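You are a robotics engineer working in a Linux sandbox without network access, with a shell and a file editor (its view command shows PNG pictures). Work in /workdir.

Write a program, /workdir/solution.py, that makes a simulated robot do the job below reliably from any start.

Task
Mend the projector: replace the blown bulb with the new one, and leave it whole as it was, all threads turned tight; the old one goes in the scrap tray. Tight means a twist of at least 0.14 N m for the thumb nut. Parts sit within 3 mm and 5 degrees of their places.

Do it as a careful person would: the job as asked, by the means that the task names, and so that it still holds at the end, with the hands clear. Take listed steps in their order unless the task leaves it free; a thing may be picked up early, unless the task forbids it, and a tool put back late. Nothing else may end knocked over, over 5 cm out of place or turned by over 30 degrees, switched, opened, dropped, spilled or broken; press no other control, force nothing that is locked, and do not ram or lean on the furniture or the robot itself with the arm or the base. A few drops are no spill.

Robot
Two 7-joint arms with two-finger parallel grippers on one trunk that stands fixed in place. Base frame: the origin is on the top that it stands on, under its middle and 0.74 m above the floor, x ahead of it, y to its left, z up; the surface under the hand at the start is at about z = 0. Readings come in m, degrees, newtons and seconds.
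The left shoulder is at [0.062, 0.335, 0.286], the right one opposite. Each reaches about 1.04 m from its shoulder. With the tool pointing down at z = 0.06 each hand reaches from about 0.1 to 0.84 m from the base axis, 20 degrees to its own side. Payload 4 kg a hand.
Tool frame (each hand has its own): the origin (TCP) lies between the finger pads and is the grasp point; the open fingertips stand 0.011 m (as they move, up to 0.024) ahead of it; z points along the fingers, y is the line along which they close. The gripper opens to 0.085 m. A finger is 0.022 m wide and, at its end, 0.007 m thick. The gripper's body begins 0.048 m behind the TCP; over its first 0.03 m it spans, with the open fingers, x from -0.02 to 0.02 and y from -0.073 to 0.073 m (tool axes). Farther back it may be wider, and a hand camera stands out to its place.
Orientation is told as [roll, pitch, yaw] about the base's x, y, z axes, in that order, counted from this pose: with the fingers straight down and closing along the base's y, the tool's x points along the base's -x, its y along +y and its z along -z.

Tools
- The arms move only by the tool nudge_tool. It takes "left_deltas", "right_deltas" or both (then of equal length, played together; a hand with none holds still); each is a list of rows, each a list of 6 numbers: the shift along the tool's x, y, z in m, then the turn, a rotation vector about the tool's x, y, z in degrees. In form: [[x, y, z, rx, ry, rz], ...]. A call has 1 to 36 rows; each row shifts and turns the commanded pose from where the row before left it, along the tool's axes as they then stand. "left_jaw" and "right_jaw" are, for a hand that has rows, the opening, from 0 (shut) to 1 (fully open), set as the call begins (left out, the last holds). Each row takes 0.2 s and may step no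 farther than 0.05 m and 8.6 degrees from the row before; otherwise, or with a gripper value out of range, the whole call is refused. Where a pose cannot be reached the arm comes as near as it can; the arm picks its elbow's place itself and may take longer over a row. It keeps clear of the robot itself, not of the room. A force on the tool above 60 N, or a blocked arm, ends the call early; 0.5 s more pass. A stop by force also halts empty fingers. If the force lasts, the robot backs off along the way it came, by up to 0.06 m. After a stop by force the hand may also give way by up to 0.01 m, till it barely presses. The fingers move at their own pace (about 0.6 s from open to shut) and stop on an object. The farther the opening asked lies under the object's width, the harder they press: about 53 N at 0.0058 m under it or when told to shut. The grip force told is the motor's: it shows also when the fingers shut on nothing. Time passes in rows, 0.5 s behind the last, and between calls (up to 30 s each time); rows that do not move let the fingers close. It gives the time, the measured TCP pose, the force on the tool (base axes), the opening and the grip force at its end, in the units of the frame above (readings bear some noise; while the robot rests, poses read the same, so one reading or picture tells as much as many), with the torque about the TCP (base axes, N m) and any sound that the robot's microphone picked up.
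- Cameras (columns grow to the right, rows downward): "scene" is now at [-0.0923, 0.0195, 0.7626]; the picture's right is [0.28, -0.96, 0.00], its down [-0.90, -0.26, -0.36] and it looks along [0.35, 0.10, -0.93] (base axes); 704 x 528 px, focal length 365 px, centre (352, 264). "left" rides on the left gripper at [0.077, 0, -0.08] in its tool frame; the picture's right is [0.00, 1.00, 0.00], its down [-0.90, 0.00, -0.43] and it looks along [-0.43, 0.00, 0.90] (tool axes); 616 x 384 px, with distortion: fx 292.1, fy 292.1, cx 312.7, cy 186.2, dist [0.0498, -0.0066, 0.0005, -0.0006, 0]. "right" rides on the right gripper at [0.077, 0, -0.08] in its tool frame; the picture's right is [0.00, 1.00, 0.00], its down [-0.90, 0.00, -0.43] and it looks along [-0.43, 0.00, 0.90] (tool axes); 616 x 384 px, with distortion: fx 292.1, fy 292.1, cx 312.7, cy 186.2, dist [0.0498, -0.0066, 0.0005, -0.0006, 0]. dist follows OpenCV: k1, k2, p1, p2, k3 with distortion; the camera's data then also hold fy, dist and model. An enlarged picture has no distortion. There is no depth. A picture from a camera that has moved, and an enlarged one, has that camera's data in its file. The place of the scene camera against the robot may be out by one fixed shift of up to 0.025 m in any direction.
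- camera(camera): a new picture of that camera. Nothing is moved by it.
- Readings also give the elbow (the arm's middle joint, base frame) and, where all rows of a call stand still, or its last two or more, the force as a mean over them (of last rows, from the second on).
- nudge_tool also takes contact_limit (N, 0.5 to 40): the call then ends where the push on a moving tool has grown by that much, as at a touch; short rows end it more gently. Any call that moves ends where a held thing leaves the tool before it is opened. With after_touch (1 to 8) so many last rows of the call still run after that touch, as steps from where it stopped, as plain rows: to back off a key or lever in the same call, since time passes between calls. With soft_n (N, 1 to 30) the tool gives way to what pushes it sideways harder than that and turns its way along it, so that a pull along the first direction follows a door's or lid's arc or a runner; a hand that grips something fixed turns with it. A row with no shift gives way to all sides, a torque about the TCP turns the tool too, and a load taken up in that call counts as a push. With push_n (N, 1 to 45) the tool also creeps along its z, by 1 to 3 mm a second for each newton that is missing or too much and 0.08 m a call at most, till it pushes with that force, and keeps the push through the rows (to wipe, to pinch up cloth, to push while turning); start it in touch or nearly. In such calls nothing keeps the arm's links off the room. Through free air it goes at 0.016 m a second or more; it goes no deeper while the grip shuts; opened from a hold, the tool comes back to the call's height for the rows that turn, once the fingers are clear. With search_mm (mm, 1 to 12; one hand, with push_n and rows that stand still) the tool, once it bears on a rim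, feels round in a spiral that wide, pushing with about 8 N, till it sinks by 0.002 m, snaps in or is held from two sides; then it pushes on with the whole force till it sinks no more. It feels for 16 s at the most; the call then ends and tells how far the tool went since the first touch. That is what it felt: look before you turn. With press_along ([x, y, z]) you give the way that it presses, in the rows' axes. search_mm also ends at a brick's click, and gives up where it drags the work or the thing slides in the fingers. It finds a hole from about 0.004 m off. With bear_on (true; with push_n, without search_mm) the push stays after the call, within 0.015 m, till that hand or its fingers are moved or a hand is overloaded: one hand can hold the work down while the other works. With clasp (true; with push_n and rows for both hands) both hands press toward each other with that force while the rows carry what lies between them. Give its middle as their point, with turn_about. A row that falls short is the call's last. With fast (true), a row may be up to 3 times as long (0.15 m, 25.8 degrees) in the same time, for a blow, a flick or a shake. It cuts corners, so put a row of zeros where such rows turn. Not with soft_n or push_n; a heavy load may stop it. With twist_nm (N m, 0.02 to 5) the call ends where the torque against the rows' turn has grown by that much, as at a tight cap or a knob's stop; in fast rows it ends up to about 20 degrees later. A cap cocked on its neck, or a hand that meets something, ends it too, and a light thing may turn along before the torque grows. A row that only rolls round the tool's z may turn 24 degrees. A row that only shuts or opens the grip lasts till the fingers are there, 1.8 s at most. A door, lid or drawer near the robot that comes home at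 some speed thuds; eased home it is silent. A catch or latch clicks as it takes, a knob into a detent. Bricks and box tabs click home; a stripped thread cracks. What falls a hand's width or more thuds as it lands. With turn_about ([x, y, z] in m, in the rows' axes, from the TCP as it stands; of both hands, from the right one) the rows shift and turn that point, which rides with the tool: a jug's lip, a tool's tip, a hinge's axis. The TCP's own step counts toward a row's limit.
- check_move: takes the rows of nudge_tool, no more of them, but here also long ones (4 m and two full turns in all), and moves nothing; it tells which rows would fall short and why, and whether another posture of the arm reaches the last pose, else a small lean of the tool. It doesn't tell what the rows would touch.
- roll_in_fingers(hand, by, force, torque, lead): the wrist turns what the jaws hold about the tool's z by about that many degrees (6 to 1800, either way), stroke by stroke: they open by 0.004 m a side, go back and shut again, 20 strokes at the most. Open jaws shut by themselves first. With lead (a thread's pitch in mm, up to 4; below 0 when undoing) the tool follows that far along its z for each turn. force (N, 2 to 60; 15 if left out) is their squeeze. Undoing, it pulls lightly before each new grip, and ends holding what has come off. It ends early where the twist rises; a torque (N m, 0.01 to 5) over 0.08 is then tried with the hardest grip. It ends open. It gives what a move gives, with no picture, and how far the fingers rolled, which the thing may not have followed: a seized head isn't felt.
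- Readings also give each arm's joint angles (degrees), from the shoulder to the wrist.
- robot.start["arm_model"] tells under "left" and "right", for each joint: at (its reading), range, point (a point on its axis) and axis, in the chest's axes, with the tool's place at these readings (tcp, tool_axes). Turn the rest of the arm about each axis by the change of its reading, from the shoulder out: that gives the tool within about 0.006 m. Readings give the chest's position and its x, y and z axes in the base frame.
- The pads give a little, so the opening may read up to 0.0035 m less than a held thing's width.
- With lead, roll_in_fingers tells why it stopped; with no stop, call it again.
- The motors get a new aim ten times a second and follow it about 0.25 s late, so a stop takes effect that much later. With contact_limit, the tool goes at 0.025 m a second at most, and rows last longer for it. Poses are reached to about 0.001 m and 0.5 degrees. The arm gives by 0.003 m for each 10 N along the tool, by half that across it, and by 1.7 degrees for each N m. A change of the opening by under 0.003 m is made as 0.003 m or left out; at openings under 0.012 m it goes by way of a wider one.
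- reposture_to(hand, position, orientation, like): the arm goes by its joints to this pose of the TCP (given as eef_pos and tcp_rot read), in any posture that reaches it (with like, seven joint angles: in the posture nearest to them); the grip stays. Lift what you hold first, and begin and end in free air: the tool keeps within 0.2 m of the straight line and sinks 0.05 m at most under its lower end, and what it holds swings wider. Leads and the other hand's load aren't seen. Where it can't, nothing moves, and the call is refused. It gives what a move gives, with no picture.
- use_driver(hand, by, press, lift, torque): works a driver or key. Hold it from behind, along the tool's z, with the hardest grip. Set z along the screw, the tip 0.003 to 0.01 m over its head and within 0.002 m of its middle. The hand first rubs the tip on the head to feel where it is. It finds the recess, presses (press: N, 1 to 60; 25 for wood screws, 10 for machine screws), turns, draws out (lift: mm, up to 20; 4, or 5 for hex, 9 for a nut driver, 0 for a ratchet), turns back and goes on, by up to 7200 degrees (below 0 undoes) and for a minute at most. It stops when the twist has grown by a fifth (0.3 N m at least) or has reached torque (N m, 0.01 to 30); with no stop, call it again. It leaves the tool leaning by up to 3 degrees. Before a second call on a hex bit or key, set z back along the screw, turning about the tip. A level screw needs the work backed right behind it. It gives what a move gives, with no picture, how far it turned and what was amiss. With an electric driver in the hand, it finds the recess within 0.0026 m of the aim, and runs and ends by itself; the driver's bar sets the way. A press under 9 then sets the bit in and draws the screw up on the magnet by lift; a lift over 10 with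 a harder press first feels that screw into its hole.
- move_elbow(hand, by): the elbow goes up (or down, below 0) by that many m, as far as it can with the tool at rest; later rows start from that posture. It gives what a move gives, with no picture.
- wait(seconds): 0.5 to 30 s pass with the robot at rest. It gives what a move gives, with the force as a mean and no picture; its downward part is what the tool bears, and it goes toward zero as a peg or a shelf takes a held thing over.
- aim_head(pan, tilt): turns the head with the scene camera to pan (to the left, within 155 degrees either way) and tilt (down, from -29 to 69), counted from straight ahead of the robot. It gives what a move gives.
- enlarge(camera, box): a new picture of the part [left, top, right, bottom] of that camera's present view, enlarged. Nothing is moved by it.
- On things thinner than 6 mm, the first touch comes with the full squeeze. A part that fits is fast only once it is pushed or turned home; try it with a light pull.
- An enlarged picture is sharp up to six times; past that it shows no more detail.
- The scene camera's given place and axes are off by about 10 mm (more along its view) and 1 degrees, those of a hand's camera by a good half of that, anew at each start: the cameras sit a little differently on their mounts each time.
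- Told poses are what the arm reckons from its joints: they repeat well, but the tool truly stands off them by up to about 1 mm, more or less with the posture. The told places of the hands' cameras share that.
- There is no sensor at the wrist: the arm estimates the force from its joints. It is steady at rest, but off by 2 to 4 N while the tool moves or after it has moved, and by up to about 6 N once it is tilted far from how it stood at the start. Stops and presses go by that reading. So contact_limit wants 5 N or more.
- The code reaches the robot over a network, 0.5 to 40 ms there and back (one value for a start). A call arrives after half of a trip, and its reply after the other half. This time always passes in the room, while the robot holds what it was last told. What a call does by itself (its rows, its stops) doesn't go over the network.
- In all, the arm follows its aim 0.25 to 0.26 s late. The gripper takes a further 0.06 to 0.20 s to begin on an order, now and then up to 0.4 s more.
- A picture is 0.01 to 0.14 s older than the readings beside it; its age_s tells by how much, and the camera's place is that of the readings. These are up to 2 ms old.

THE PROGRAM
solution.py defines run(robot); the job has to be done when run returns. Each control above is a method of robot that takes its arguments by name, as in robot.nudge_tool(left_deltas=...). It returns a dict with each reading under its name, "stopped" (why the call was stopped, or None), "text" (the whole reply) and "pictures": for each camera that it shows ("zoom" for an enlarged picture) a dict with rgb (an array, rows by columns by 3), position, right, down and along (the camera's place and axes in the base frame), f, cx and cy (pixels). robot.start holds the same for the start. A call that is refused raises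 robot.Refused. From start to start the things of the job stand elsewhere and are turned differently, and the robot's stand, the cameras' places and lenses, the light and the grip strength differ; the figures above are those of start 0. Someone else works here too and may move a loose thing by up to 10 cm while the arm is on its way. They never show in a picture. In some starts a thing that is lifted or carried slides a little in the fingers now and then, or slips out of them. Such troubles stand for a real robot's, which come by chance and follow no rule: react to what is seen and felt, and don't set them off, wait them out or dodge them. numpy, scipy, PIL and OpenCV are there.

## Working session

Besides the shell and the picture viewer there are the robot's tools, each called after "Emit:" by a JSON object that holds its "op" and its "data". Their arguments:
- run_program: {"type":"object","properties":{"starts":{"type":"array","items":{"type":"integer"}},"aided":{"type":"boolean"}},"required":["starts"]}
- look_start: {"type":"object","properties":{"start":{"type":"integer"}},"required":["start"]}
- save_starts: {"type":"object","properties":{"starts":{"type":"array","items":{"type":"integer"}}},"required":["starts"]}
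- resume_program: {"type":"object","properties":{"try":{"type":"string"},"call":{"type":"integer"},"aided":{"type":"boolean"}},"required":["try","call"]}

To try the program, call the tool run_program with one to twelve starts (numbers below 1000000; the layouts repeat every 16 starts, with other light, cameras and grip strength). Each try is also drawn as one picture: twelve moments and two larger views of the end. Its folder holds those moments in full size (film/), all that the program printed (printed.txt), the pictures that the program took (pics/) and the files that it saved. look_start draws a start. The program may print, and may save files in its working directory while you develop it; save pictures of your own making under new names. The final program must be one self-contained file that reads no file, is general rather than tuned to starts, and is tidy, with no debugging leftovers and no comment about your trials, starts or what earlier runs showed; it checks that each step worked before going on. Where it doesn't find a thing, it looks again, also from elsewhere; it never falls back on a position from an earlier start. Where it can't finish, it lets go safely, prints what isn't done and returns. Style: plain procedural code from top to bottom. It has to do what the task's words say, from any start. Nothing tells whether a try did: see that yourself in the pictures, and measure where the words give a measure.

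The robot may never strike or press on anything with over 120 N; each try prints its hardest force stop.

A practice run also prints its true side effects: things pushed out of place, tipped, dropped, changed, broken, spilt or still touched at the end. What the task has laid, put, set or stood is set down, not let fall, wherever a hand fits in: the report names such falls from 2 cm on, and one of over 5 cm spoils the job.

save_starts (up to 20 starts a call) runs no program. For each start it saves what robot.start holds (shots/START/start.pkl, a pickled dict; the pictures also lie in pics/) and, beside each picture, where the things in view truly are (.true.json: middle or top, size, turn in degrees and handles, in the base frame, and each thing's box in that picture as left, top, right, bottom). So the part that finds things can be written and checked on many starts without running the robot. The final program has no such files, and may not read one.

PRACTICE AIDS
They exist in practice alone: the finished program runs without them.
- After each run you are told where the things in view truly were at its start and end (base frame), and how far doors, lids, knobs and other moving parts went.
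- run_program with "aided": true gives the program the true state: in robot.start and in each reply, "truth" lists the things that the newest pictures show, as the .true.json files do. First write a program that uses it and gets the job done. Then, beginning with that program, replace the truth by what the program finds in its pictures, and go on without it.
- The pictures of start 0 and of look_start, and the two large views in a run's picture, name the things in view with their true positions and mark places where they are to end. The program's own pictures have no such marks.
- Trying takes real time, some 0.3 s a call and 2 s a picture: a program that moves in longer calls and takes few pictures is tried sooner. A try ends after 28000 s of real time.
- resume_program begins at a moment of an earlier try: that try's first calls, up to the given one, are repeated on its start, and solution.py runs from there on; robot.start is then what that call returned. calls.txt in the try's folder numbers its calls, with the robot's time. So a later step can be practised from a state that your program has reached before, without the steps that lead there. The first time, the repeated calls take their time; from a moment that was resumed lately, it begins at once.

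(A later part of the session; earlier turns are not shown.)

View /workdir/pics/a.png

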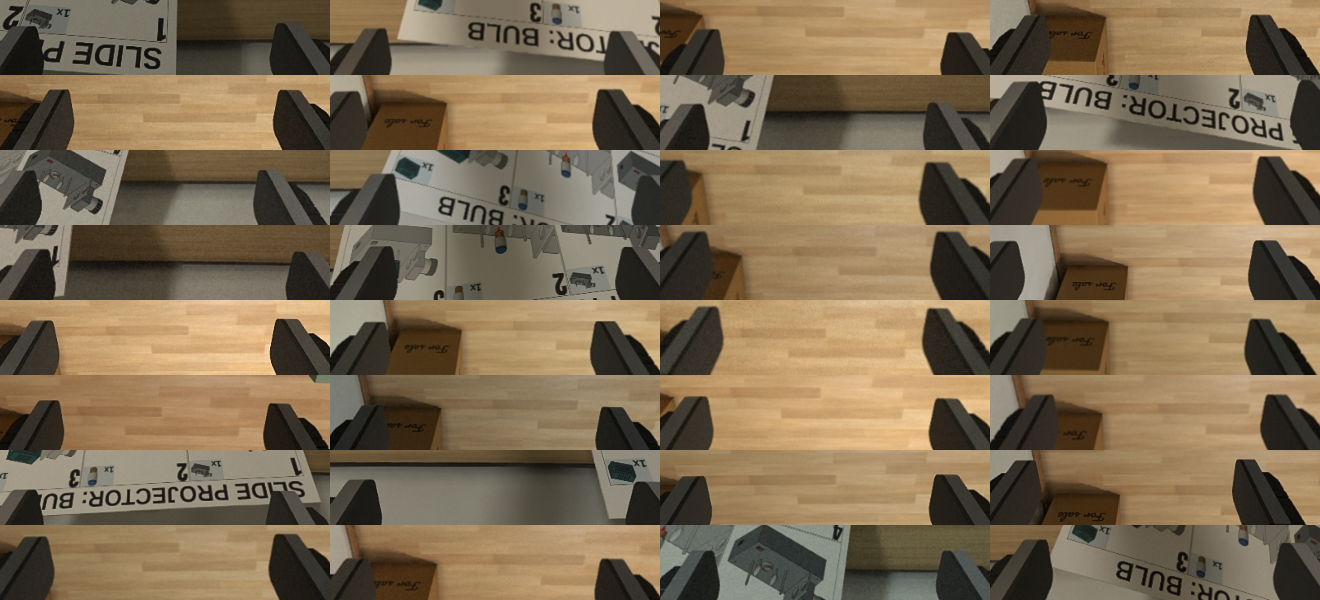

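```bash
cd /workdir/dev; cat > geo.py <<'EOF'
import json,cv2,numpy as np
from scipy.optimize import least_squares
from scipy.spatial.transform import Rotation as Rot
np.set_printoptions(precision=4,suppress=True)
def load(p):
    j=json.load(open(p+'.json')); im=cv2.imread(p+'.png')
    K=np.array([[j['f'],0,j['cx']],[0,j['f'],j['cy']],[0,0,1]])
    return dict(im=im,C=np.array(j['position']),R=np.array([j['right'],j['down'],j['along']]).T,K=K,d=np.array(j.get('dist',[0]*5),float))
def proj(v,P,m=np.zeros(6)):
    C=v['C']+v['R']@m[:3]; R=v['R']@Rot.from_rotvec(m[3:]).as_matrix()
    X=(np.atleast_2d(P)-C)@R
    return cv2.projectPoints(X.astype(float),np.zeros(3),np.zeros(3),v['K'],v['d'])[0][:,0]
def tri(obs,m):
    r=least_squares(lambda P:np.concatenate([proj(v,P,m)[0]-np.array(u) for v,u in obs]),[0.15,0,0.1]); return r.x,np.abs(r.fun).max().round(1)
def onz(v,u,z,m):
    return least_squares(lambda P:proj(v,[*P,z],m)[0]-np.array(u),[0.15,0]).x
EOF
python3 - <<'EOF'
from geo import *
d='../runs/006_start0/pics/'
a,b,c=load(d+'098_left'),load(d+'101_left'),load(d+'105_left')
az,bz,cz=load(d+'099_zoom'),load(d+'102_zoom'),load(d+'106_zoom')
A,B=[0.13,0.01,0.159],[0.17,-0.08,0.159]
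obs=[(az,B,(907-704,571-528)),(bz,B,(1216-704,1218-1056)),(bz,A,(823-704,1378-1056)),(cz,B,(818-704,1906-1584)),(cz,A,(1208-704,1747-1584)),(a,A,(339,774-528)),
 (az,[0.15,-0.043,0.133],(1006-704,697-528)),(bz,[0.15,-0.043,0.133],(1039-704,1256-1056)),(cz,[0.15,-0.043,0.133],(973-704,1787-1584))]
r=least_squares(lambda m:np.concatenate([proj(v,P,m)[0]-np.array(u) for v,P,u in obs]+[m[:3]/0.004,m[3:]/0.007]),np.zeros(6)); m=r.x; print(m,np.degrees(m[3:]),r.fun[:-6].round(1))
np.save('m0.npy',m)
O=lambda v,u,k:(v,(u[0],u[1]-528*k))
print('rear corner +x',tri([O(a,(202,540),1),O(b,(436,1100),2),O(c,(207,1803),3)],m))
print('rear corner -x',tri([O(a,(410,540),1),O(b,(409,1273),2),O(c,(177,1629),3)],m))
print('front corner',onz(b,(108,1100-1056),0.078,m),onz(c,(503,1628-1584),0.078,m))
print('switch',tri([O(a,(382,575),1),O(b,(388,1258),2),O(c,(208,1660),3)],m))
print('plate top +x',tri([O(a,(224,819),1),O(b,(113,1112),2),O(c,(446,1831),3)],m))
print('plate top -x',tri([O(a,(394,816),1),O(b,(172,1305),2),O(c,(492,1641),3)],m))
print('housing',tri([O(b,(61,1180),2),O(c,(546,1806),3)],m),tri([O(b,(105,1279),2),O(c,(541,1704),3)],m))
print('holder hole',tri([O(b,(514,1188),2),O(c,(90,1701),3)],m))
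print('bracket',tri([O(a,(404,687),1),O(b,(296,1290),2),O(c,(322,1618),3)],m),tri([O(a,(402,750),1),O(b,(245,1290),2),O(c,(402,1618),3)],m))
print('lens',tri([O(a,(307,715),1),O(b,(278,1212),2),O(c,(337,1742),3)],m))
print('mirror',tri([O(a,(305,638),1),O(b,(359,1216),2),O(c,(259,1740),3)],m))
print('pole foot',tri([O(a,(495,717),1),O(b,(270,1345),2)],m))
print('lens ring end',onz(c,(613,1740-1584),0.11,m))
d='../runs/004_start0/pics/'
p6,p13,p9,p17=load(d+'006_left'),load(d+'013_right'),load(d+'009_left'),load(d+'017_left')
for v,us in ((p6,[(272,100),(255,240),(237,383)]),(p13,[(460,420-384),(493,570-384),(525,720-384)])):
    for u in us:
        print('pole',least_squares(lambda P:proj(v,[P[0],0,P[1]],m if v is p6 else np.zeros(6))[0]-np.array(u),[0,0.3]).x)
print('gripper seen from side (right TCP .36 -.3 .45)')
for n,u in (('tip',(987,240)),('box',(950,311)),('box',(950,345)),('cam',(1055,322)),('cam',(1058,340)),('body',(965,352)),('body',(1020,350))):
    print(n,least_squares(lambda P:proj(p9,[P[0]+0.36,-0.30,0.45+P[1]],m)[0]-np.array([u[0]-616,u[1]]),[0,0.]).x)
for n,u in (('tip',(262,578)),('box',(300,648)),('box',(300,675)),('vision',(197,715)),('vision',(215,727)),('body',(228,685)),('body',(290,685)),('wrist',(230,760)),('wrist',(286,760))):
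    print(n,least_squares(lambda P:proj(p13,[P[0]+0.30,0.05,0.38+P[1]])[0]-np.array([u[0],u[1]-384]),[0,0.]).x)
EOF
cd /workdir; python3 - <<'EOF'
import cv2,numpy as np
a=cv2.imread('runs/004_start0/pics/009_left.png')[220:384,300:480]
b=cv2.imread('runs/004_start0/pics/013_right.png')[180:384,170:350]
c=cv2.imread('runs/002_start0/pics/007_zoom.png')[300:528,80:300]
d=cv2.imread('shots/6/pics/000_scene.png')[0:150,100:290]
ims=[cv2.resize(x,None,fx=400/x.shape[0],fy=400/x.shape[0],interpolation=cv2.INTER_CUBIC)[:400] for x in (a,b,c,d)]
cv2.imwrite('pics/a.png',np.clip(np.hstack(ims)*1.5,0,255))
EOF
```

```text
[-0.0001 -0.0003  0.0043 -0.0045  0.0152  0.0042] [-0.2603  0.8701  0.2431] [-1.5 -0.8  0.6 -1.6  2.2 -1.9 -1.2  0.3 -0.8  1.9 -0.8 -0.2 -0.8  0.8
  2.4  0.6 -0.3  1. ]
rear corner +x (array([ 0.2232, -0.1281,  0.0767]), np.float64(1.5))
rear corner -x (array([ 0.0773, -0.1285,  0.077 ]), np.float64(1.8))
front corner [0.2224 0.106 ] [0.0754 0.1069]
switch (array([ 0.0964, -0.107 ,  0.0833]), np.float64(0.6))
plate top +x (array([0.2174, 0.0733, 0.1322]), np.float64(2.6))
plate top -x (array([0.0814, 0.0707, 0.132 ]), np.float64(3.0))
housing (array([0.1786, 0.1136, 0.1448]), np.float64(18.7)) (array([0.1151, 0.1023, 0.1426]), np.float64(0.2))
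holder hole (array([ 0.1418, -0.2458,  0.0194]), np.float64(0.1))
bracket (array([ 0.069 , -0.0239,  0.0899]), np.float64(2.5)) (array([0.0691, 0.0271, 0.0976]), np.float64(4.8))
lens (array([ 0.1505, -0.0116,  0.1113]), np.float64(1.9))
mirror (array([ 0.1494, -0.0701,  0.1135]), np.float64(3.3))
pole foot (array([-0.0208,  0.0101,  0.0723]), np.float64(1.9))
lens ring end [0.1496 0.188 ]
pole [-0.0055  0.1426]
pole [-0.0596  0.3782]
pole [-0.1083  0.6007]
pole [-0.013   0.1139]
pole [-0.0723  0.3547]
pole [-0.1206  0.5926]
gripper seen from side (right TCP .36 -.3 .45)
tip [ 0.0028 -0.0131]
box [-0.0505  0.085 ]
box [-0.0512  0.1296]
cam [0.0868 0.0912]
cam [0.0893 0.1133]
body [-0.0309  0.1372]
body [0.0414 0.1293]
tip [-0.0046 -0.0076]
box [-0.0599  0.0902]
box [-0.0601  0.127 ]
vision [0.0712 0.1611]
vision [0.0499 0.1784]
body [0.0362 0.13  ]
body [-0.0458  0.1389]
wrist [0.0306 0.22  ]
wrist [-0.0414  0.2337][ WARN:0@0.080] global loadsave.cpp:1063 imwrite_ Unsupported depth image for selected encoder is fallbacked to CV_8U.
```

View /workdir/pics/a.png

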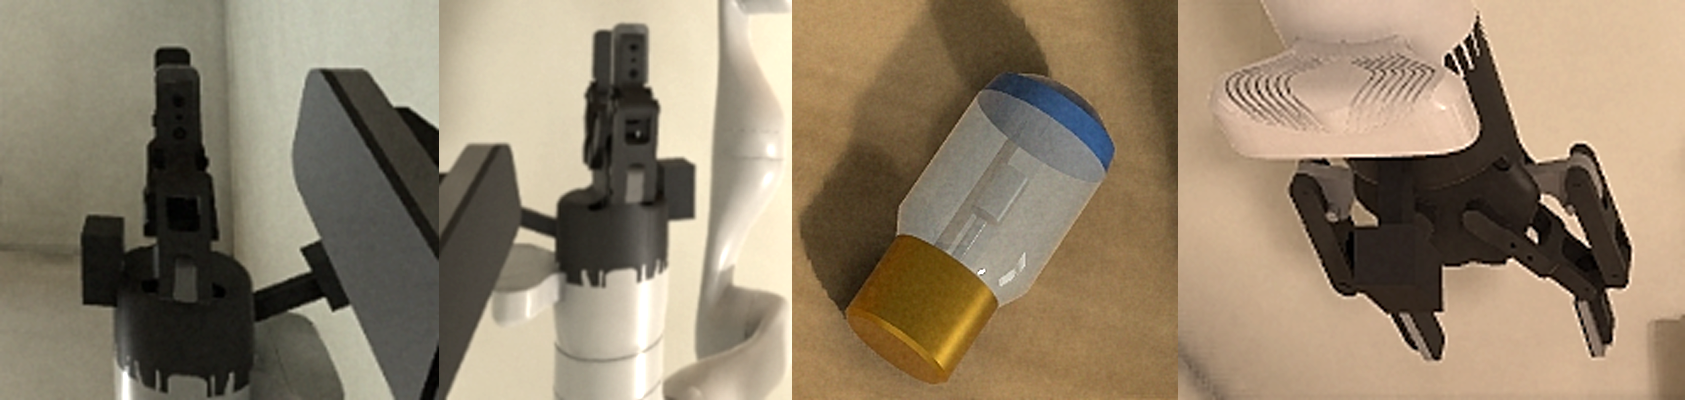

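```bash
cd /workdir; ls; ls dev runs; cat dev/lib0.py dev/kin0.py dev/lib1.py dev/geo.py
```

```text
dev
mont.py
pics
runs
shots
solution.py
start0
dev:
e1.py
e2.py
e3.py
e4.py
e5.py
e6.py
e7.py
e8.py
geo.py
kin0.py
lib0.py
lib1.py
m0.npy

runs:
002_start0
003_start0
004_start0
005_start0
006_start0
007_start0
008_start0
009_start0
010_start0
011_start0
import numpy as np, cv2, pickle, time
from scipy.spatial.transform import Rotation as Rot
DOWN = np.diag([-1.0, 1.0, -1.0])
S = {}
def init(robot):
    S['robot']=robot; S['r']=dict(robot.start)
def call(name, **kw):
    r = getattr(S['robot'], name)(**kw)
    if 'clock' in r: S['r']=r
    return r
def pose(h):
    r=S['r']
    return np.array(r[h+'_eef_pos']), Rot.from_euler('xyz', r[h+'_tcp_rot'], degrees=True).as_matrix()@DOWN
def orient(yaw, pitch=0, roll=0):
    return Rot.from_euler('xyz',[roll,pitch,yaw],degrees=True).as_matrix()@DOWN
def rpy(R):
    return Rot.from_matrix(R@DOWN).as_euler('xyz',degrees=True)
def rows_to(p0,R0,p1,R1,step=0.03,turn=8.0):
    rv=Rot.from_matrix(R0.T@R1).as_rotvec()
    n=int(max(1,np.ceil(np.linalg.norm(p1-p0)/step),np.ceil(np.degrees(np.linalg.norm(rv))/turn)))
    out=[]
    for i in range(n):
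        R=R0@Rot.from_rotvec(rv*i/n).as_matrix()
        out.append([*(R.T@(p1-p0)/n), *np.degrees(rv/n)])
    return [[float(v) for v in r] for r in out]
def brief(h,tag=''):
    r=S['r']
    extra=[l for l in r['text'].split('\n') if not l.startswith(('left_','right_','clock','chest','head'))]
    print(tag, 't',r['clock'],h, r[h+'_eef_pos'], r[h+'_tcp_rot'],'F',r[h+'_wrist_force'],'M',r[h+'_moment'],'w',r[h+'_gripper_width'],r[h+'_grasp_force'],'q',r[h+'_joint angles'],'|',r['stopped'],'|',' ; '.join(extra))
def move(h,p=None,R=None,jaw=None,step=0.03,turn=8.0,tag='move',**kw):
    p0,R0=pose(h)
    p=p0 if p is None else np.array(p,float); R=R0 if R is None else R
    rows=rows_to(p0,R0,p,R,step,turn)
    for i in range(0,len(rows),36):
        a={h+'_deltas':rows[i:i+36]}
        if jaw is not None: a[h+'_jaw']=jaw
        r=call('nudge_tool',**a,**kw)
        if r['stopped']: break
    if tag: brief(h,tag)
    return r
def jaw(h,w,tag='jaw'):
    r=call('nudge_tool',**{h+'_deltas':[[0]*6],h+'_jaw':float(np.clip(w/0.085,0,1))})
    if tag: brief(h,tag)
    return r
def truth(name=None,cam='scene'):
    r=call('camera',camera=cam)
    T=[t for t in r['truth'] if name is None or name in t['name']]
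    for t in T: print('   truth',t['name'],t.get('centre',t.get('top')),t['size'],t.get('yaw'),t.get('tilt'))
    return T
def fk_model(m,q,chest):
    R=np.eye(3); t=np.zeros(3); pts=[]; axs=[]
    for i in range(7):
        a=np.array(m['axis'][i]); a=a/np.linalg.norm(a); p=np.array(m['point'][i])
        pts.append(R@p+t+chest); axs.append(R@a)
        Q=Rot.from_rotvec(a*np.radians(q[i]-m['at'][i])).as_matrix()
        t=t+R@(p-Q@p); R=R@Q
    return R@np.array(m['tcp'])+t+chest, R@np.array(m['tool_axes']).T, np.array(pts), np.array(axs)
L1,L2,L3=0.421,0.3145,0.3095
def tool(head,lean=0.0,roll=0.0):
    return Rot.from_euler('z',head,degrees=True).as_matrix()@Rot.from_euler('x',roll,degrees=True).as_matrix()@Rot.from_euler('y',lean,degrees=True).as_matrix()@np.diag([1.,-1,-1])
def ik(h,p,R):
    s=np.array([0.06,0.33 if h=='left' else -0.33,0.286]); sg=-1 if h=='left' else 1
    w=np.array(p)-L3*R[:,2]; v=w-s; d=np.linalg.norm(v)
    if d>L1+L2: return None
    az=np.arctan2(v[1],v[0]); q4=np.pi-np.arccos((L1**2+L2**2-d*d)/(2*L1*L2))
    q2=np.arctan2(np.hypot(v[0],v[1]),v[2])-np.arccos((L1**2+d*d-L2**2)/(2*L1*d))
    F=Rot.from_euler('ZY',[az,q2+q4]).as_matrix()
    a,b,c=Rot.from_matrix(F.T@R@np.diag([-1.,-1,1])).as_euler('ZYZ')
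    return np.degrees([sg*az,q2,0,q4,-sg*a,b,-sg*c])
def repo(h,p,R,tag='repo'):
    q=ik(h,p,R)
    r=call('reposture_to',hand=h,position=[float(v) for v in p],orientation=[float(v) for v in rpy(R)],like=[float(v) for v in q])
    print('   like',np.round(q,1))
    if tag: brief(h,tag)
    return r
CMD={}
def cmd(h):
    if h not in CMD: CMD[h]=pose(h)
    return CMD[h]
def short(h,tag):
    r=S['r']
    extra=[l for l in r['text'].split('\n') if not l.startswith(('left_','right_','clock','chest','head','left joints','right joints','stopped'))]
    print(tag,r['clock'],r[h+'_eef_pos'],r[h+'_tcp_rot'],'F',r[h+'_wrist_force'],'M',r[h+'_moment'][2],'w',r[h+'_gripper_width'],r[h+'_grasp_force'],'q',[int(v) for v in r[h+'_joint angles']],(r['stopped'] or '')[:90],' ; '.join(extra)[:160])
def play(h,rows,w=None,tag='',**kw):
    p,R=cmd(h)
    rows=np.array(rows,float); c=np.round(np.cumsum(rows,0),4); c[:,3:]=np.round(c[:,3:],1); rows=np.diff(c,axis=0,prepend=0).round(4).tolist()
    for i in range(0,len(rows),36):
        a={h+'_deltas':[[float(v) for v in x] for x in rows[i:i+36]]}
        if w is not None: a[h+'_jaw']=float(np.clip(w/0.085,0,1))
        r=call('nudge_tool',**a,**kw)
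        if r['stopped'] or 'out of reach' in r['text']:
            CMD.pop(h); break
        for x in rows[i:i+36]:
            p=p+R@np.array(x[:3]); R=R@Rot.from_rotvec(x[3:],degrees=True).as_matrix()
        CMD[h]=(p,R)
    if tag: short(h,tag)
    return r
def go(h,p=None,R=None,w=None,step=0.03,turn=8.0,tag='go',**kw):
    p0,R0=cmd(h)
    return play(h,rows_to(p0,R0,p0 if p is None else np.array(p,float),R0 if R is None else R,step,turn),w,tag,**kw)
def grip(h,w,tag='grip'):
    return play(h,[[0]*6],w,tag)
def rep(h,p,R,tag='rep'):
    q=ik(h,p,R)
    r=call('reposture_to',hand=h,position=[float(v) for v in p],orientation=[float(v) for v in rpy(R)],like=[float(v) for v in q])
    CMD[h]=(np.array(p,float),R)
    if tag: short(h,tag)
def spin(h,deg,dz=0,w=None,per=12,tag='',**kw):
    n=int(np.ceil(abs(deg)/per))
    rows=([[0]*6] if w is not None else [])+[[0,0,dz/n,0,0,deg/n]]*n
    return play(h,rows,w,tag,**kw)
def az(h,p):
    return np.degrees(np.arctan2(p[1]-(0.33 if h=='left' else -0.33),p[0]-0.06))
import json,cv2,numpy as np
from scipy.optimize import least_squares
from scipy.spatial.transform import Rotation as Rot
np.set_printoptions(precision=4,suppress=True)
def load(p):
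    j=json.load(open(p+'.json')); im=cv2.imread(p+'.png')
    K=np.array([[j['f'],0,j['cx']],[0,j['f'],j['cy']],[0,0,1]])
    return dict(im=im,C=np.array(j['position']),R=np.array([j['right'],j['down'],j['along']]).T,K=K,d=np.array(j.get('dist',[0]*5),float))
def proj(v,P,m=np.zeros(6)):
    C=v['C']+v['R']@m[:3]; R=v['R']@Rot.from_rotvec(m[3:]).as_matrix()
    X=(np.atleast_2d(P)-C)@R
    return cv2.projectPoints(X.astype(float),np.zeros(3),np.zeros(3),v['K'],v['d'])[0][:,0]
def tri(obs,m):
    r=least_squares(lambda P:np.concatenate([proj(v,P,m)[0]-np.array(u) for v,u in obs]),[0.15,0,0.1]); return r.x,np.abs(r.fun).max().round(1)
def onz(v,u,z,m):
    return least_squares(lambda P:proj(v,[*P,z],m)[0]-np.array(u),[0.15,0]).x
```

View /workdir/start0/pics/000_scene.png

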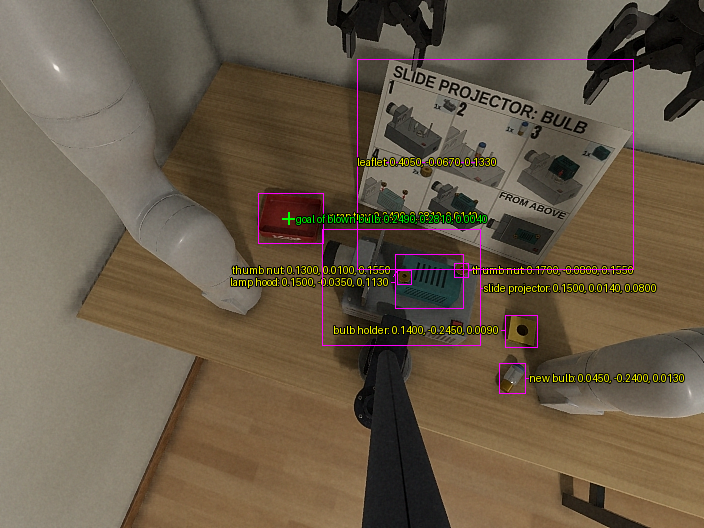

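```bash
cd /workdir; cat mont.py; ls shots/1/pics; python3 mont.py pics/m1.png 3 0.9 shots/{1,2,3,4,5,6}/pics/000_scene.png; python3 mont.py pics/m2.png 3 0.9 shots/{7,8,9,10,11,12}/pics/000_scene.png;python3 mont.py pics/m3.png 3 0.9 shots/{13,14,15}/pics/000_scene.png; python3 - <<'E'
import json,glob
for s in range(16):
    seen={}
    for f in glob.glob(f'shots/{s}/pics/*.true.json'):
        for t in json.load(open(f))['things']:
            k=t['name']+(str(t.get('centre',t.get('top'))) if 'nut' in t['name'] else '')
            seen[k]=t
    print(s,'; '.join(f"{t['name']} {t.get('centre',t.get('top'))} y{t.get('yaw')} t{t.get('tilt')}" for k,t in sorted(seen.items()) if t['name'] in('new bulb','scrap tray','leaflet','bulb holder','lamp hood')))
E
```

```text
import sys,cv2,numpy as np
out=sys.argv[1]; cols=int(sys.argv[2]); sc=float(sys.argv[3]); fs=sys.argv[4:]
ims=[cv2.imread(f) for f in fs]
ims=[cv2.resize(i,None,fx=sc,fy=sc,interpolation=cv2.INTER_AREA if sc<1 else cv2.INTER_CUBIC) if sc!=1 else i for i in ims]
H=max(i.shape[0] for i in ims);W=max(i.shape[1] for i in ims)
rows=(len(ims)+cols-1)//cols
M=np.zeros((rows*H,cols*W,3),np.uint8)
for k,i in enumerate(ims):
    r,c=divmod(k,cols); M[r*H:r*H+i.shape[0],c*W:c*W+i.shape[1]]=i
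    p=fs[k].split('/')
    cv2.putText(M,(p[-3][-12:]+'/' if len(p)>2 else '')+p[-1][:-4],(c*W+3,r*H+14),0,0.45,(0,255,255),1)
cv2.imwrite(out,M)
000_left.json
000_left.png
000_left.true.json
000_right.json
000_right.png
000_right.true.json
000_scene.json
000_scene.png
000_scene.true.json
0 bulb holder [0.14, -0.245, 0.009] y-90.0 t0; lamp hood [0.15, -0.035, 0.113] y-90.0 t0; leaflet [0.405, -0.067, 0.133] y-97.0 t0; new bulb [0.045, -0.24, 0.013] y155.0 t90; scrap tray [0.249, 0.281, 0.014] y-81.0 t0
1 lamp hood [0.15, 0.135, 0.113] y90.0 t0; new bulb [0.283, 0.121, 0.013] y-54.0 t90
2 lamp hood [0.15, 0.135, 0.113] y90.0 t0; new bulb [0.3, 0.177, 0.013] y114.0 t90
3 lamp hood [0.15, -0.035, 0.113] y-90.0 t0; leaflet [0.431, -0.133, 0.133] y-103.0 t0; new bulb [0.234, -0.215, 0.013] y-104.0 t90; scrap tray [0.276, 0.303, 0.014] y-79.0 t0
4 lamp hood [0.15, -0.035, 0.113] y-90.0 t0; leaflet [0.482, -0.09, 0.133] y-109.0 t0; new bulb [0.004, -0.144, 0.013] y100.0 t90
5 lamp hood [0.15, 0.135, 0.113] y90.0 t0; new bulb [0.229, 0.41, 0.013] y51.0 t90
6 bulb holder [0.14, -0.245, 0.009] y-90.0 t0; lamp hood [0.15, -0.035, 0.113] y-90.0 t0; leaflet [0.475, -0.151, 0.133] y-79.0 t0; new bulb [0.273, -0.112, 0.013] y177.0 t90; scrap tray [0.307, 0.287, 0.014] y-82.0 t0
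7 lamp hood [0.2, -0.015, 0.113] y90.0 t0; new bulb [0.109, 0.146, 0.013] y90.0 t90; scrap tray [0.272, -0.321, 0.014] y96.0 t0
8 bulb holder [0.21, 0.395, 0.009] y90.0 t0; lamp hood [0.2, 0.185, 0.113] y90.0 t0; new bulb [0.319, 0.08, 0.013] y-147.0 t90
9 bulb holder [0.21, 0.395, 0.009] y90.0 t0; lamp hood [0.2, 0.185, 0.113] y90.0 t0; new bulb [0.29, 0.315, 0.013] y-13.0 t90
10 bulb holder [0.21, 0.345, 0.009] y90.0 t0; lamp hood [0.2, 0.135, 0.113] y90.0 t0; new bulb [0.071, 0.206, 0.013] y-44.0 t90
11 lamp hood [0.15, 0.135, 0.113] y90.0 t0; new bulb [0.019, 0.174, 0.013] y103.0 t90
12 lamp hood [0.15, -0.035, 0.113] y-90.0 t0; leaflet [0.47, 0.09, 0.133] y-86.0 t0; new bulb [0.126, -0.183, 0.013] y13.0 t90
13 bulb holder [0.21, 0.395, 0.009] y90.0 t0; lamp hood [0.2, 0.185, 0.113] y90.0 t0; new bulb [0.295, 0.493, 0.013] y-49.0 t90; scrap tray [0.198, -0.143, 0.014] y103.0 t0
14 lamp hood [0.15, 0.135, 0.113] y90.0 t0; new bulb [0.286, 0.324, 0.013] y-83.0 t90; scrap tray [0.228, -0.203, 0.014] y64.0 t0
15 bulb holder [0.14, -0.245, 0.009] y-90.0 t0; lamp hood [0.15, -0.035, 0.113] y-90.0 t0; leaflet [0.47, -0.071, 0.133] y-110.0 t0; new bulb [0.224, -0.21, 0.013] y5.0 t90; scrap tray [0.26, 0.287, 0.014] y-101.0 t0
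```

View /workdir/pics/m1.png

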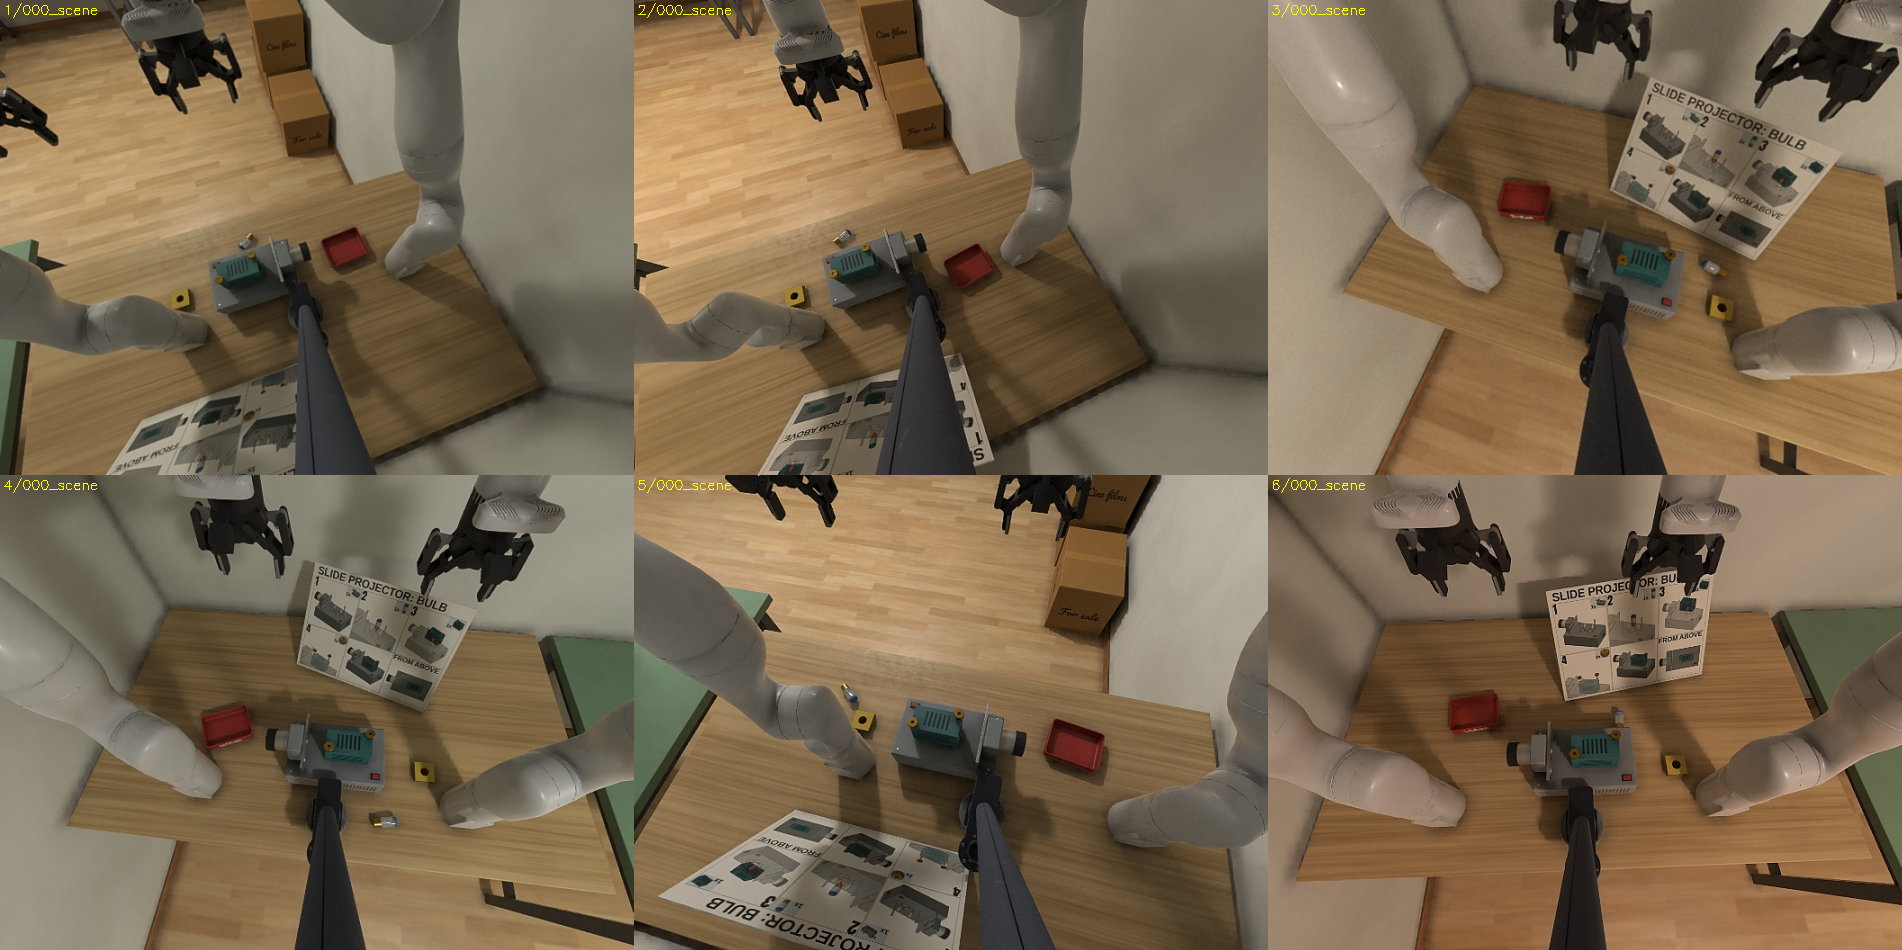

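View /workdir/pics/m2.png

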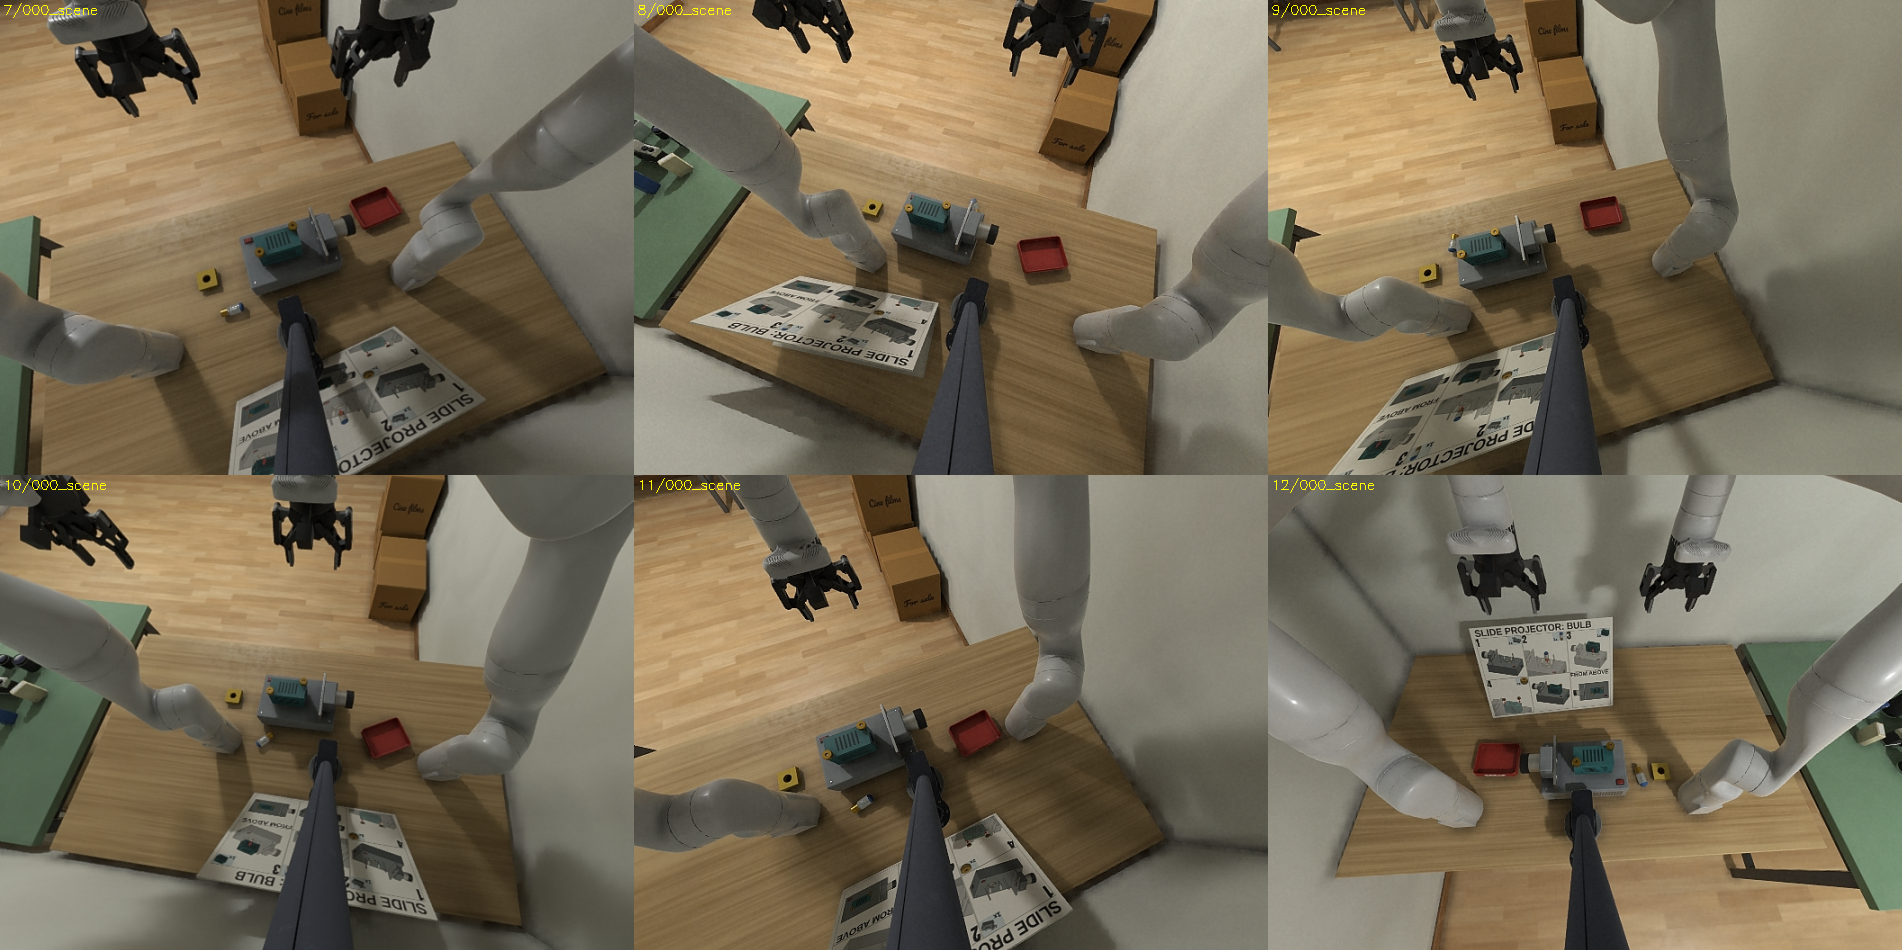

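```bash
cd /workdir; for r in runs/*; do echo $r $(ls $r/pics 2>/dev/null | grep png | sed 's/.png//' | tr '\n' ' '); done
```

```text
runs/002_start0 000_left 000_right 000_scene 001_zoom 002_zoom 003_zoom 004_zoom 005_zoom 006_zoom 007_zoom 008_zoom 009_left 010_zoom 011_zoom 012_zoom
runs/003_start0 000_left 000_right 000_scene 005_left 006_scene 008_left 010_left 013_left 014_scene 018_left 019_zoom 021_left 022_zoom
runs/004_start0 000_left 000_right 000_scene 006_left 009_left 013_right 015_right 017_left 018_scene 022_left 023_zoom 026_left 027_zoom 030_left 031_zoom 034_left 035_zoom 037_left 038_zoom
runs/005_start0 040_zoom 043_zoom 046_left 050_zoom 052_left 054_left 055_zoom 062_left 065_left 068_left 076_left 079_left 081_left 083_left 084_scene
runs/006_start0 000_left 000_right 000_scene 032_left 070_left 081_left 084_left 086_left 088_left 095_zoom 096_scene 098_left 099_zoom 101_left 102_zoom 105_left 106_zoom
runs/007_start0 000_left 000_right 000_scene
runs/008_start0 107_zoom 113_zoom 122_left 123_zoom 125_zoom 126_zoom 137_left 139_left 146_left 147_zoom 148_zoom
runs/009_start0 108_zoom 122_left 140_zoom 144_left 148_left 150_left 153_left 156_left 160_left 163_left 164_left 167_zoom 176_zoom 178_left
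runs/010_start0 179_left 183_left 187_left 190_left 192_left 197_left 199_left 201_left 203_left 205_left 207_left 209_left 211_left 213_left 215_left 217_left 219_left 221_left 223_left 225_left 227_left
runs/011_start0 180_left 184_left 202_left 206_left 210_left 212_left 214_left 216_left 218_left 220_left 222_left 224_left 226_left 228_left 230_left 232_left 234_left 237_left 239_left 241_left 243_left 245_left 249_left 251_left 253_left 255_left 257_left 259_left 261_left 263_left 265_left 268_left 270_left 272_left 274_left 276_left 278_left 280_left 282_left 284_left 286_left 288_left 290_left 292_left 294_left 296_left
```

```bash
cd /workdir; python3 mont.py pics/m1.png 3 1 runs/006_start0/pics/{032_left,070_left,081_left,084_left,088_left,098_left}.png runs/009_start0/pics/{122_left,140_zoom,144_left}.png runs/008_start0/pics/{107_zoom,122_left,125_zoom}.png
```

```text
(no output)
```

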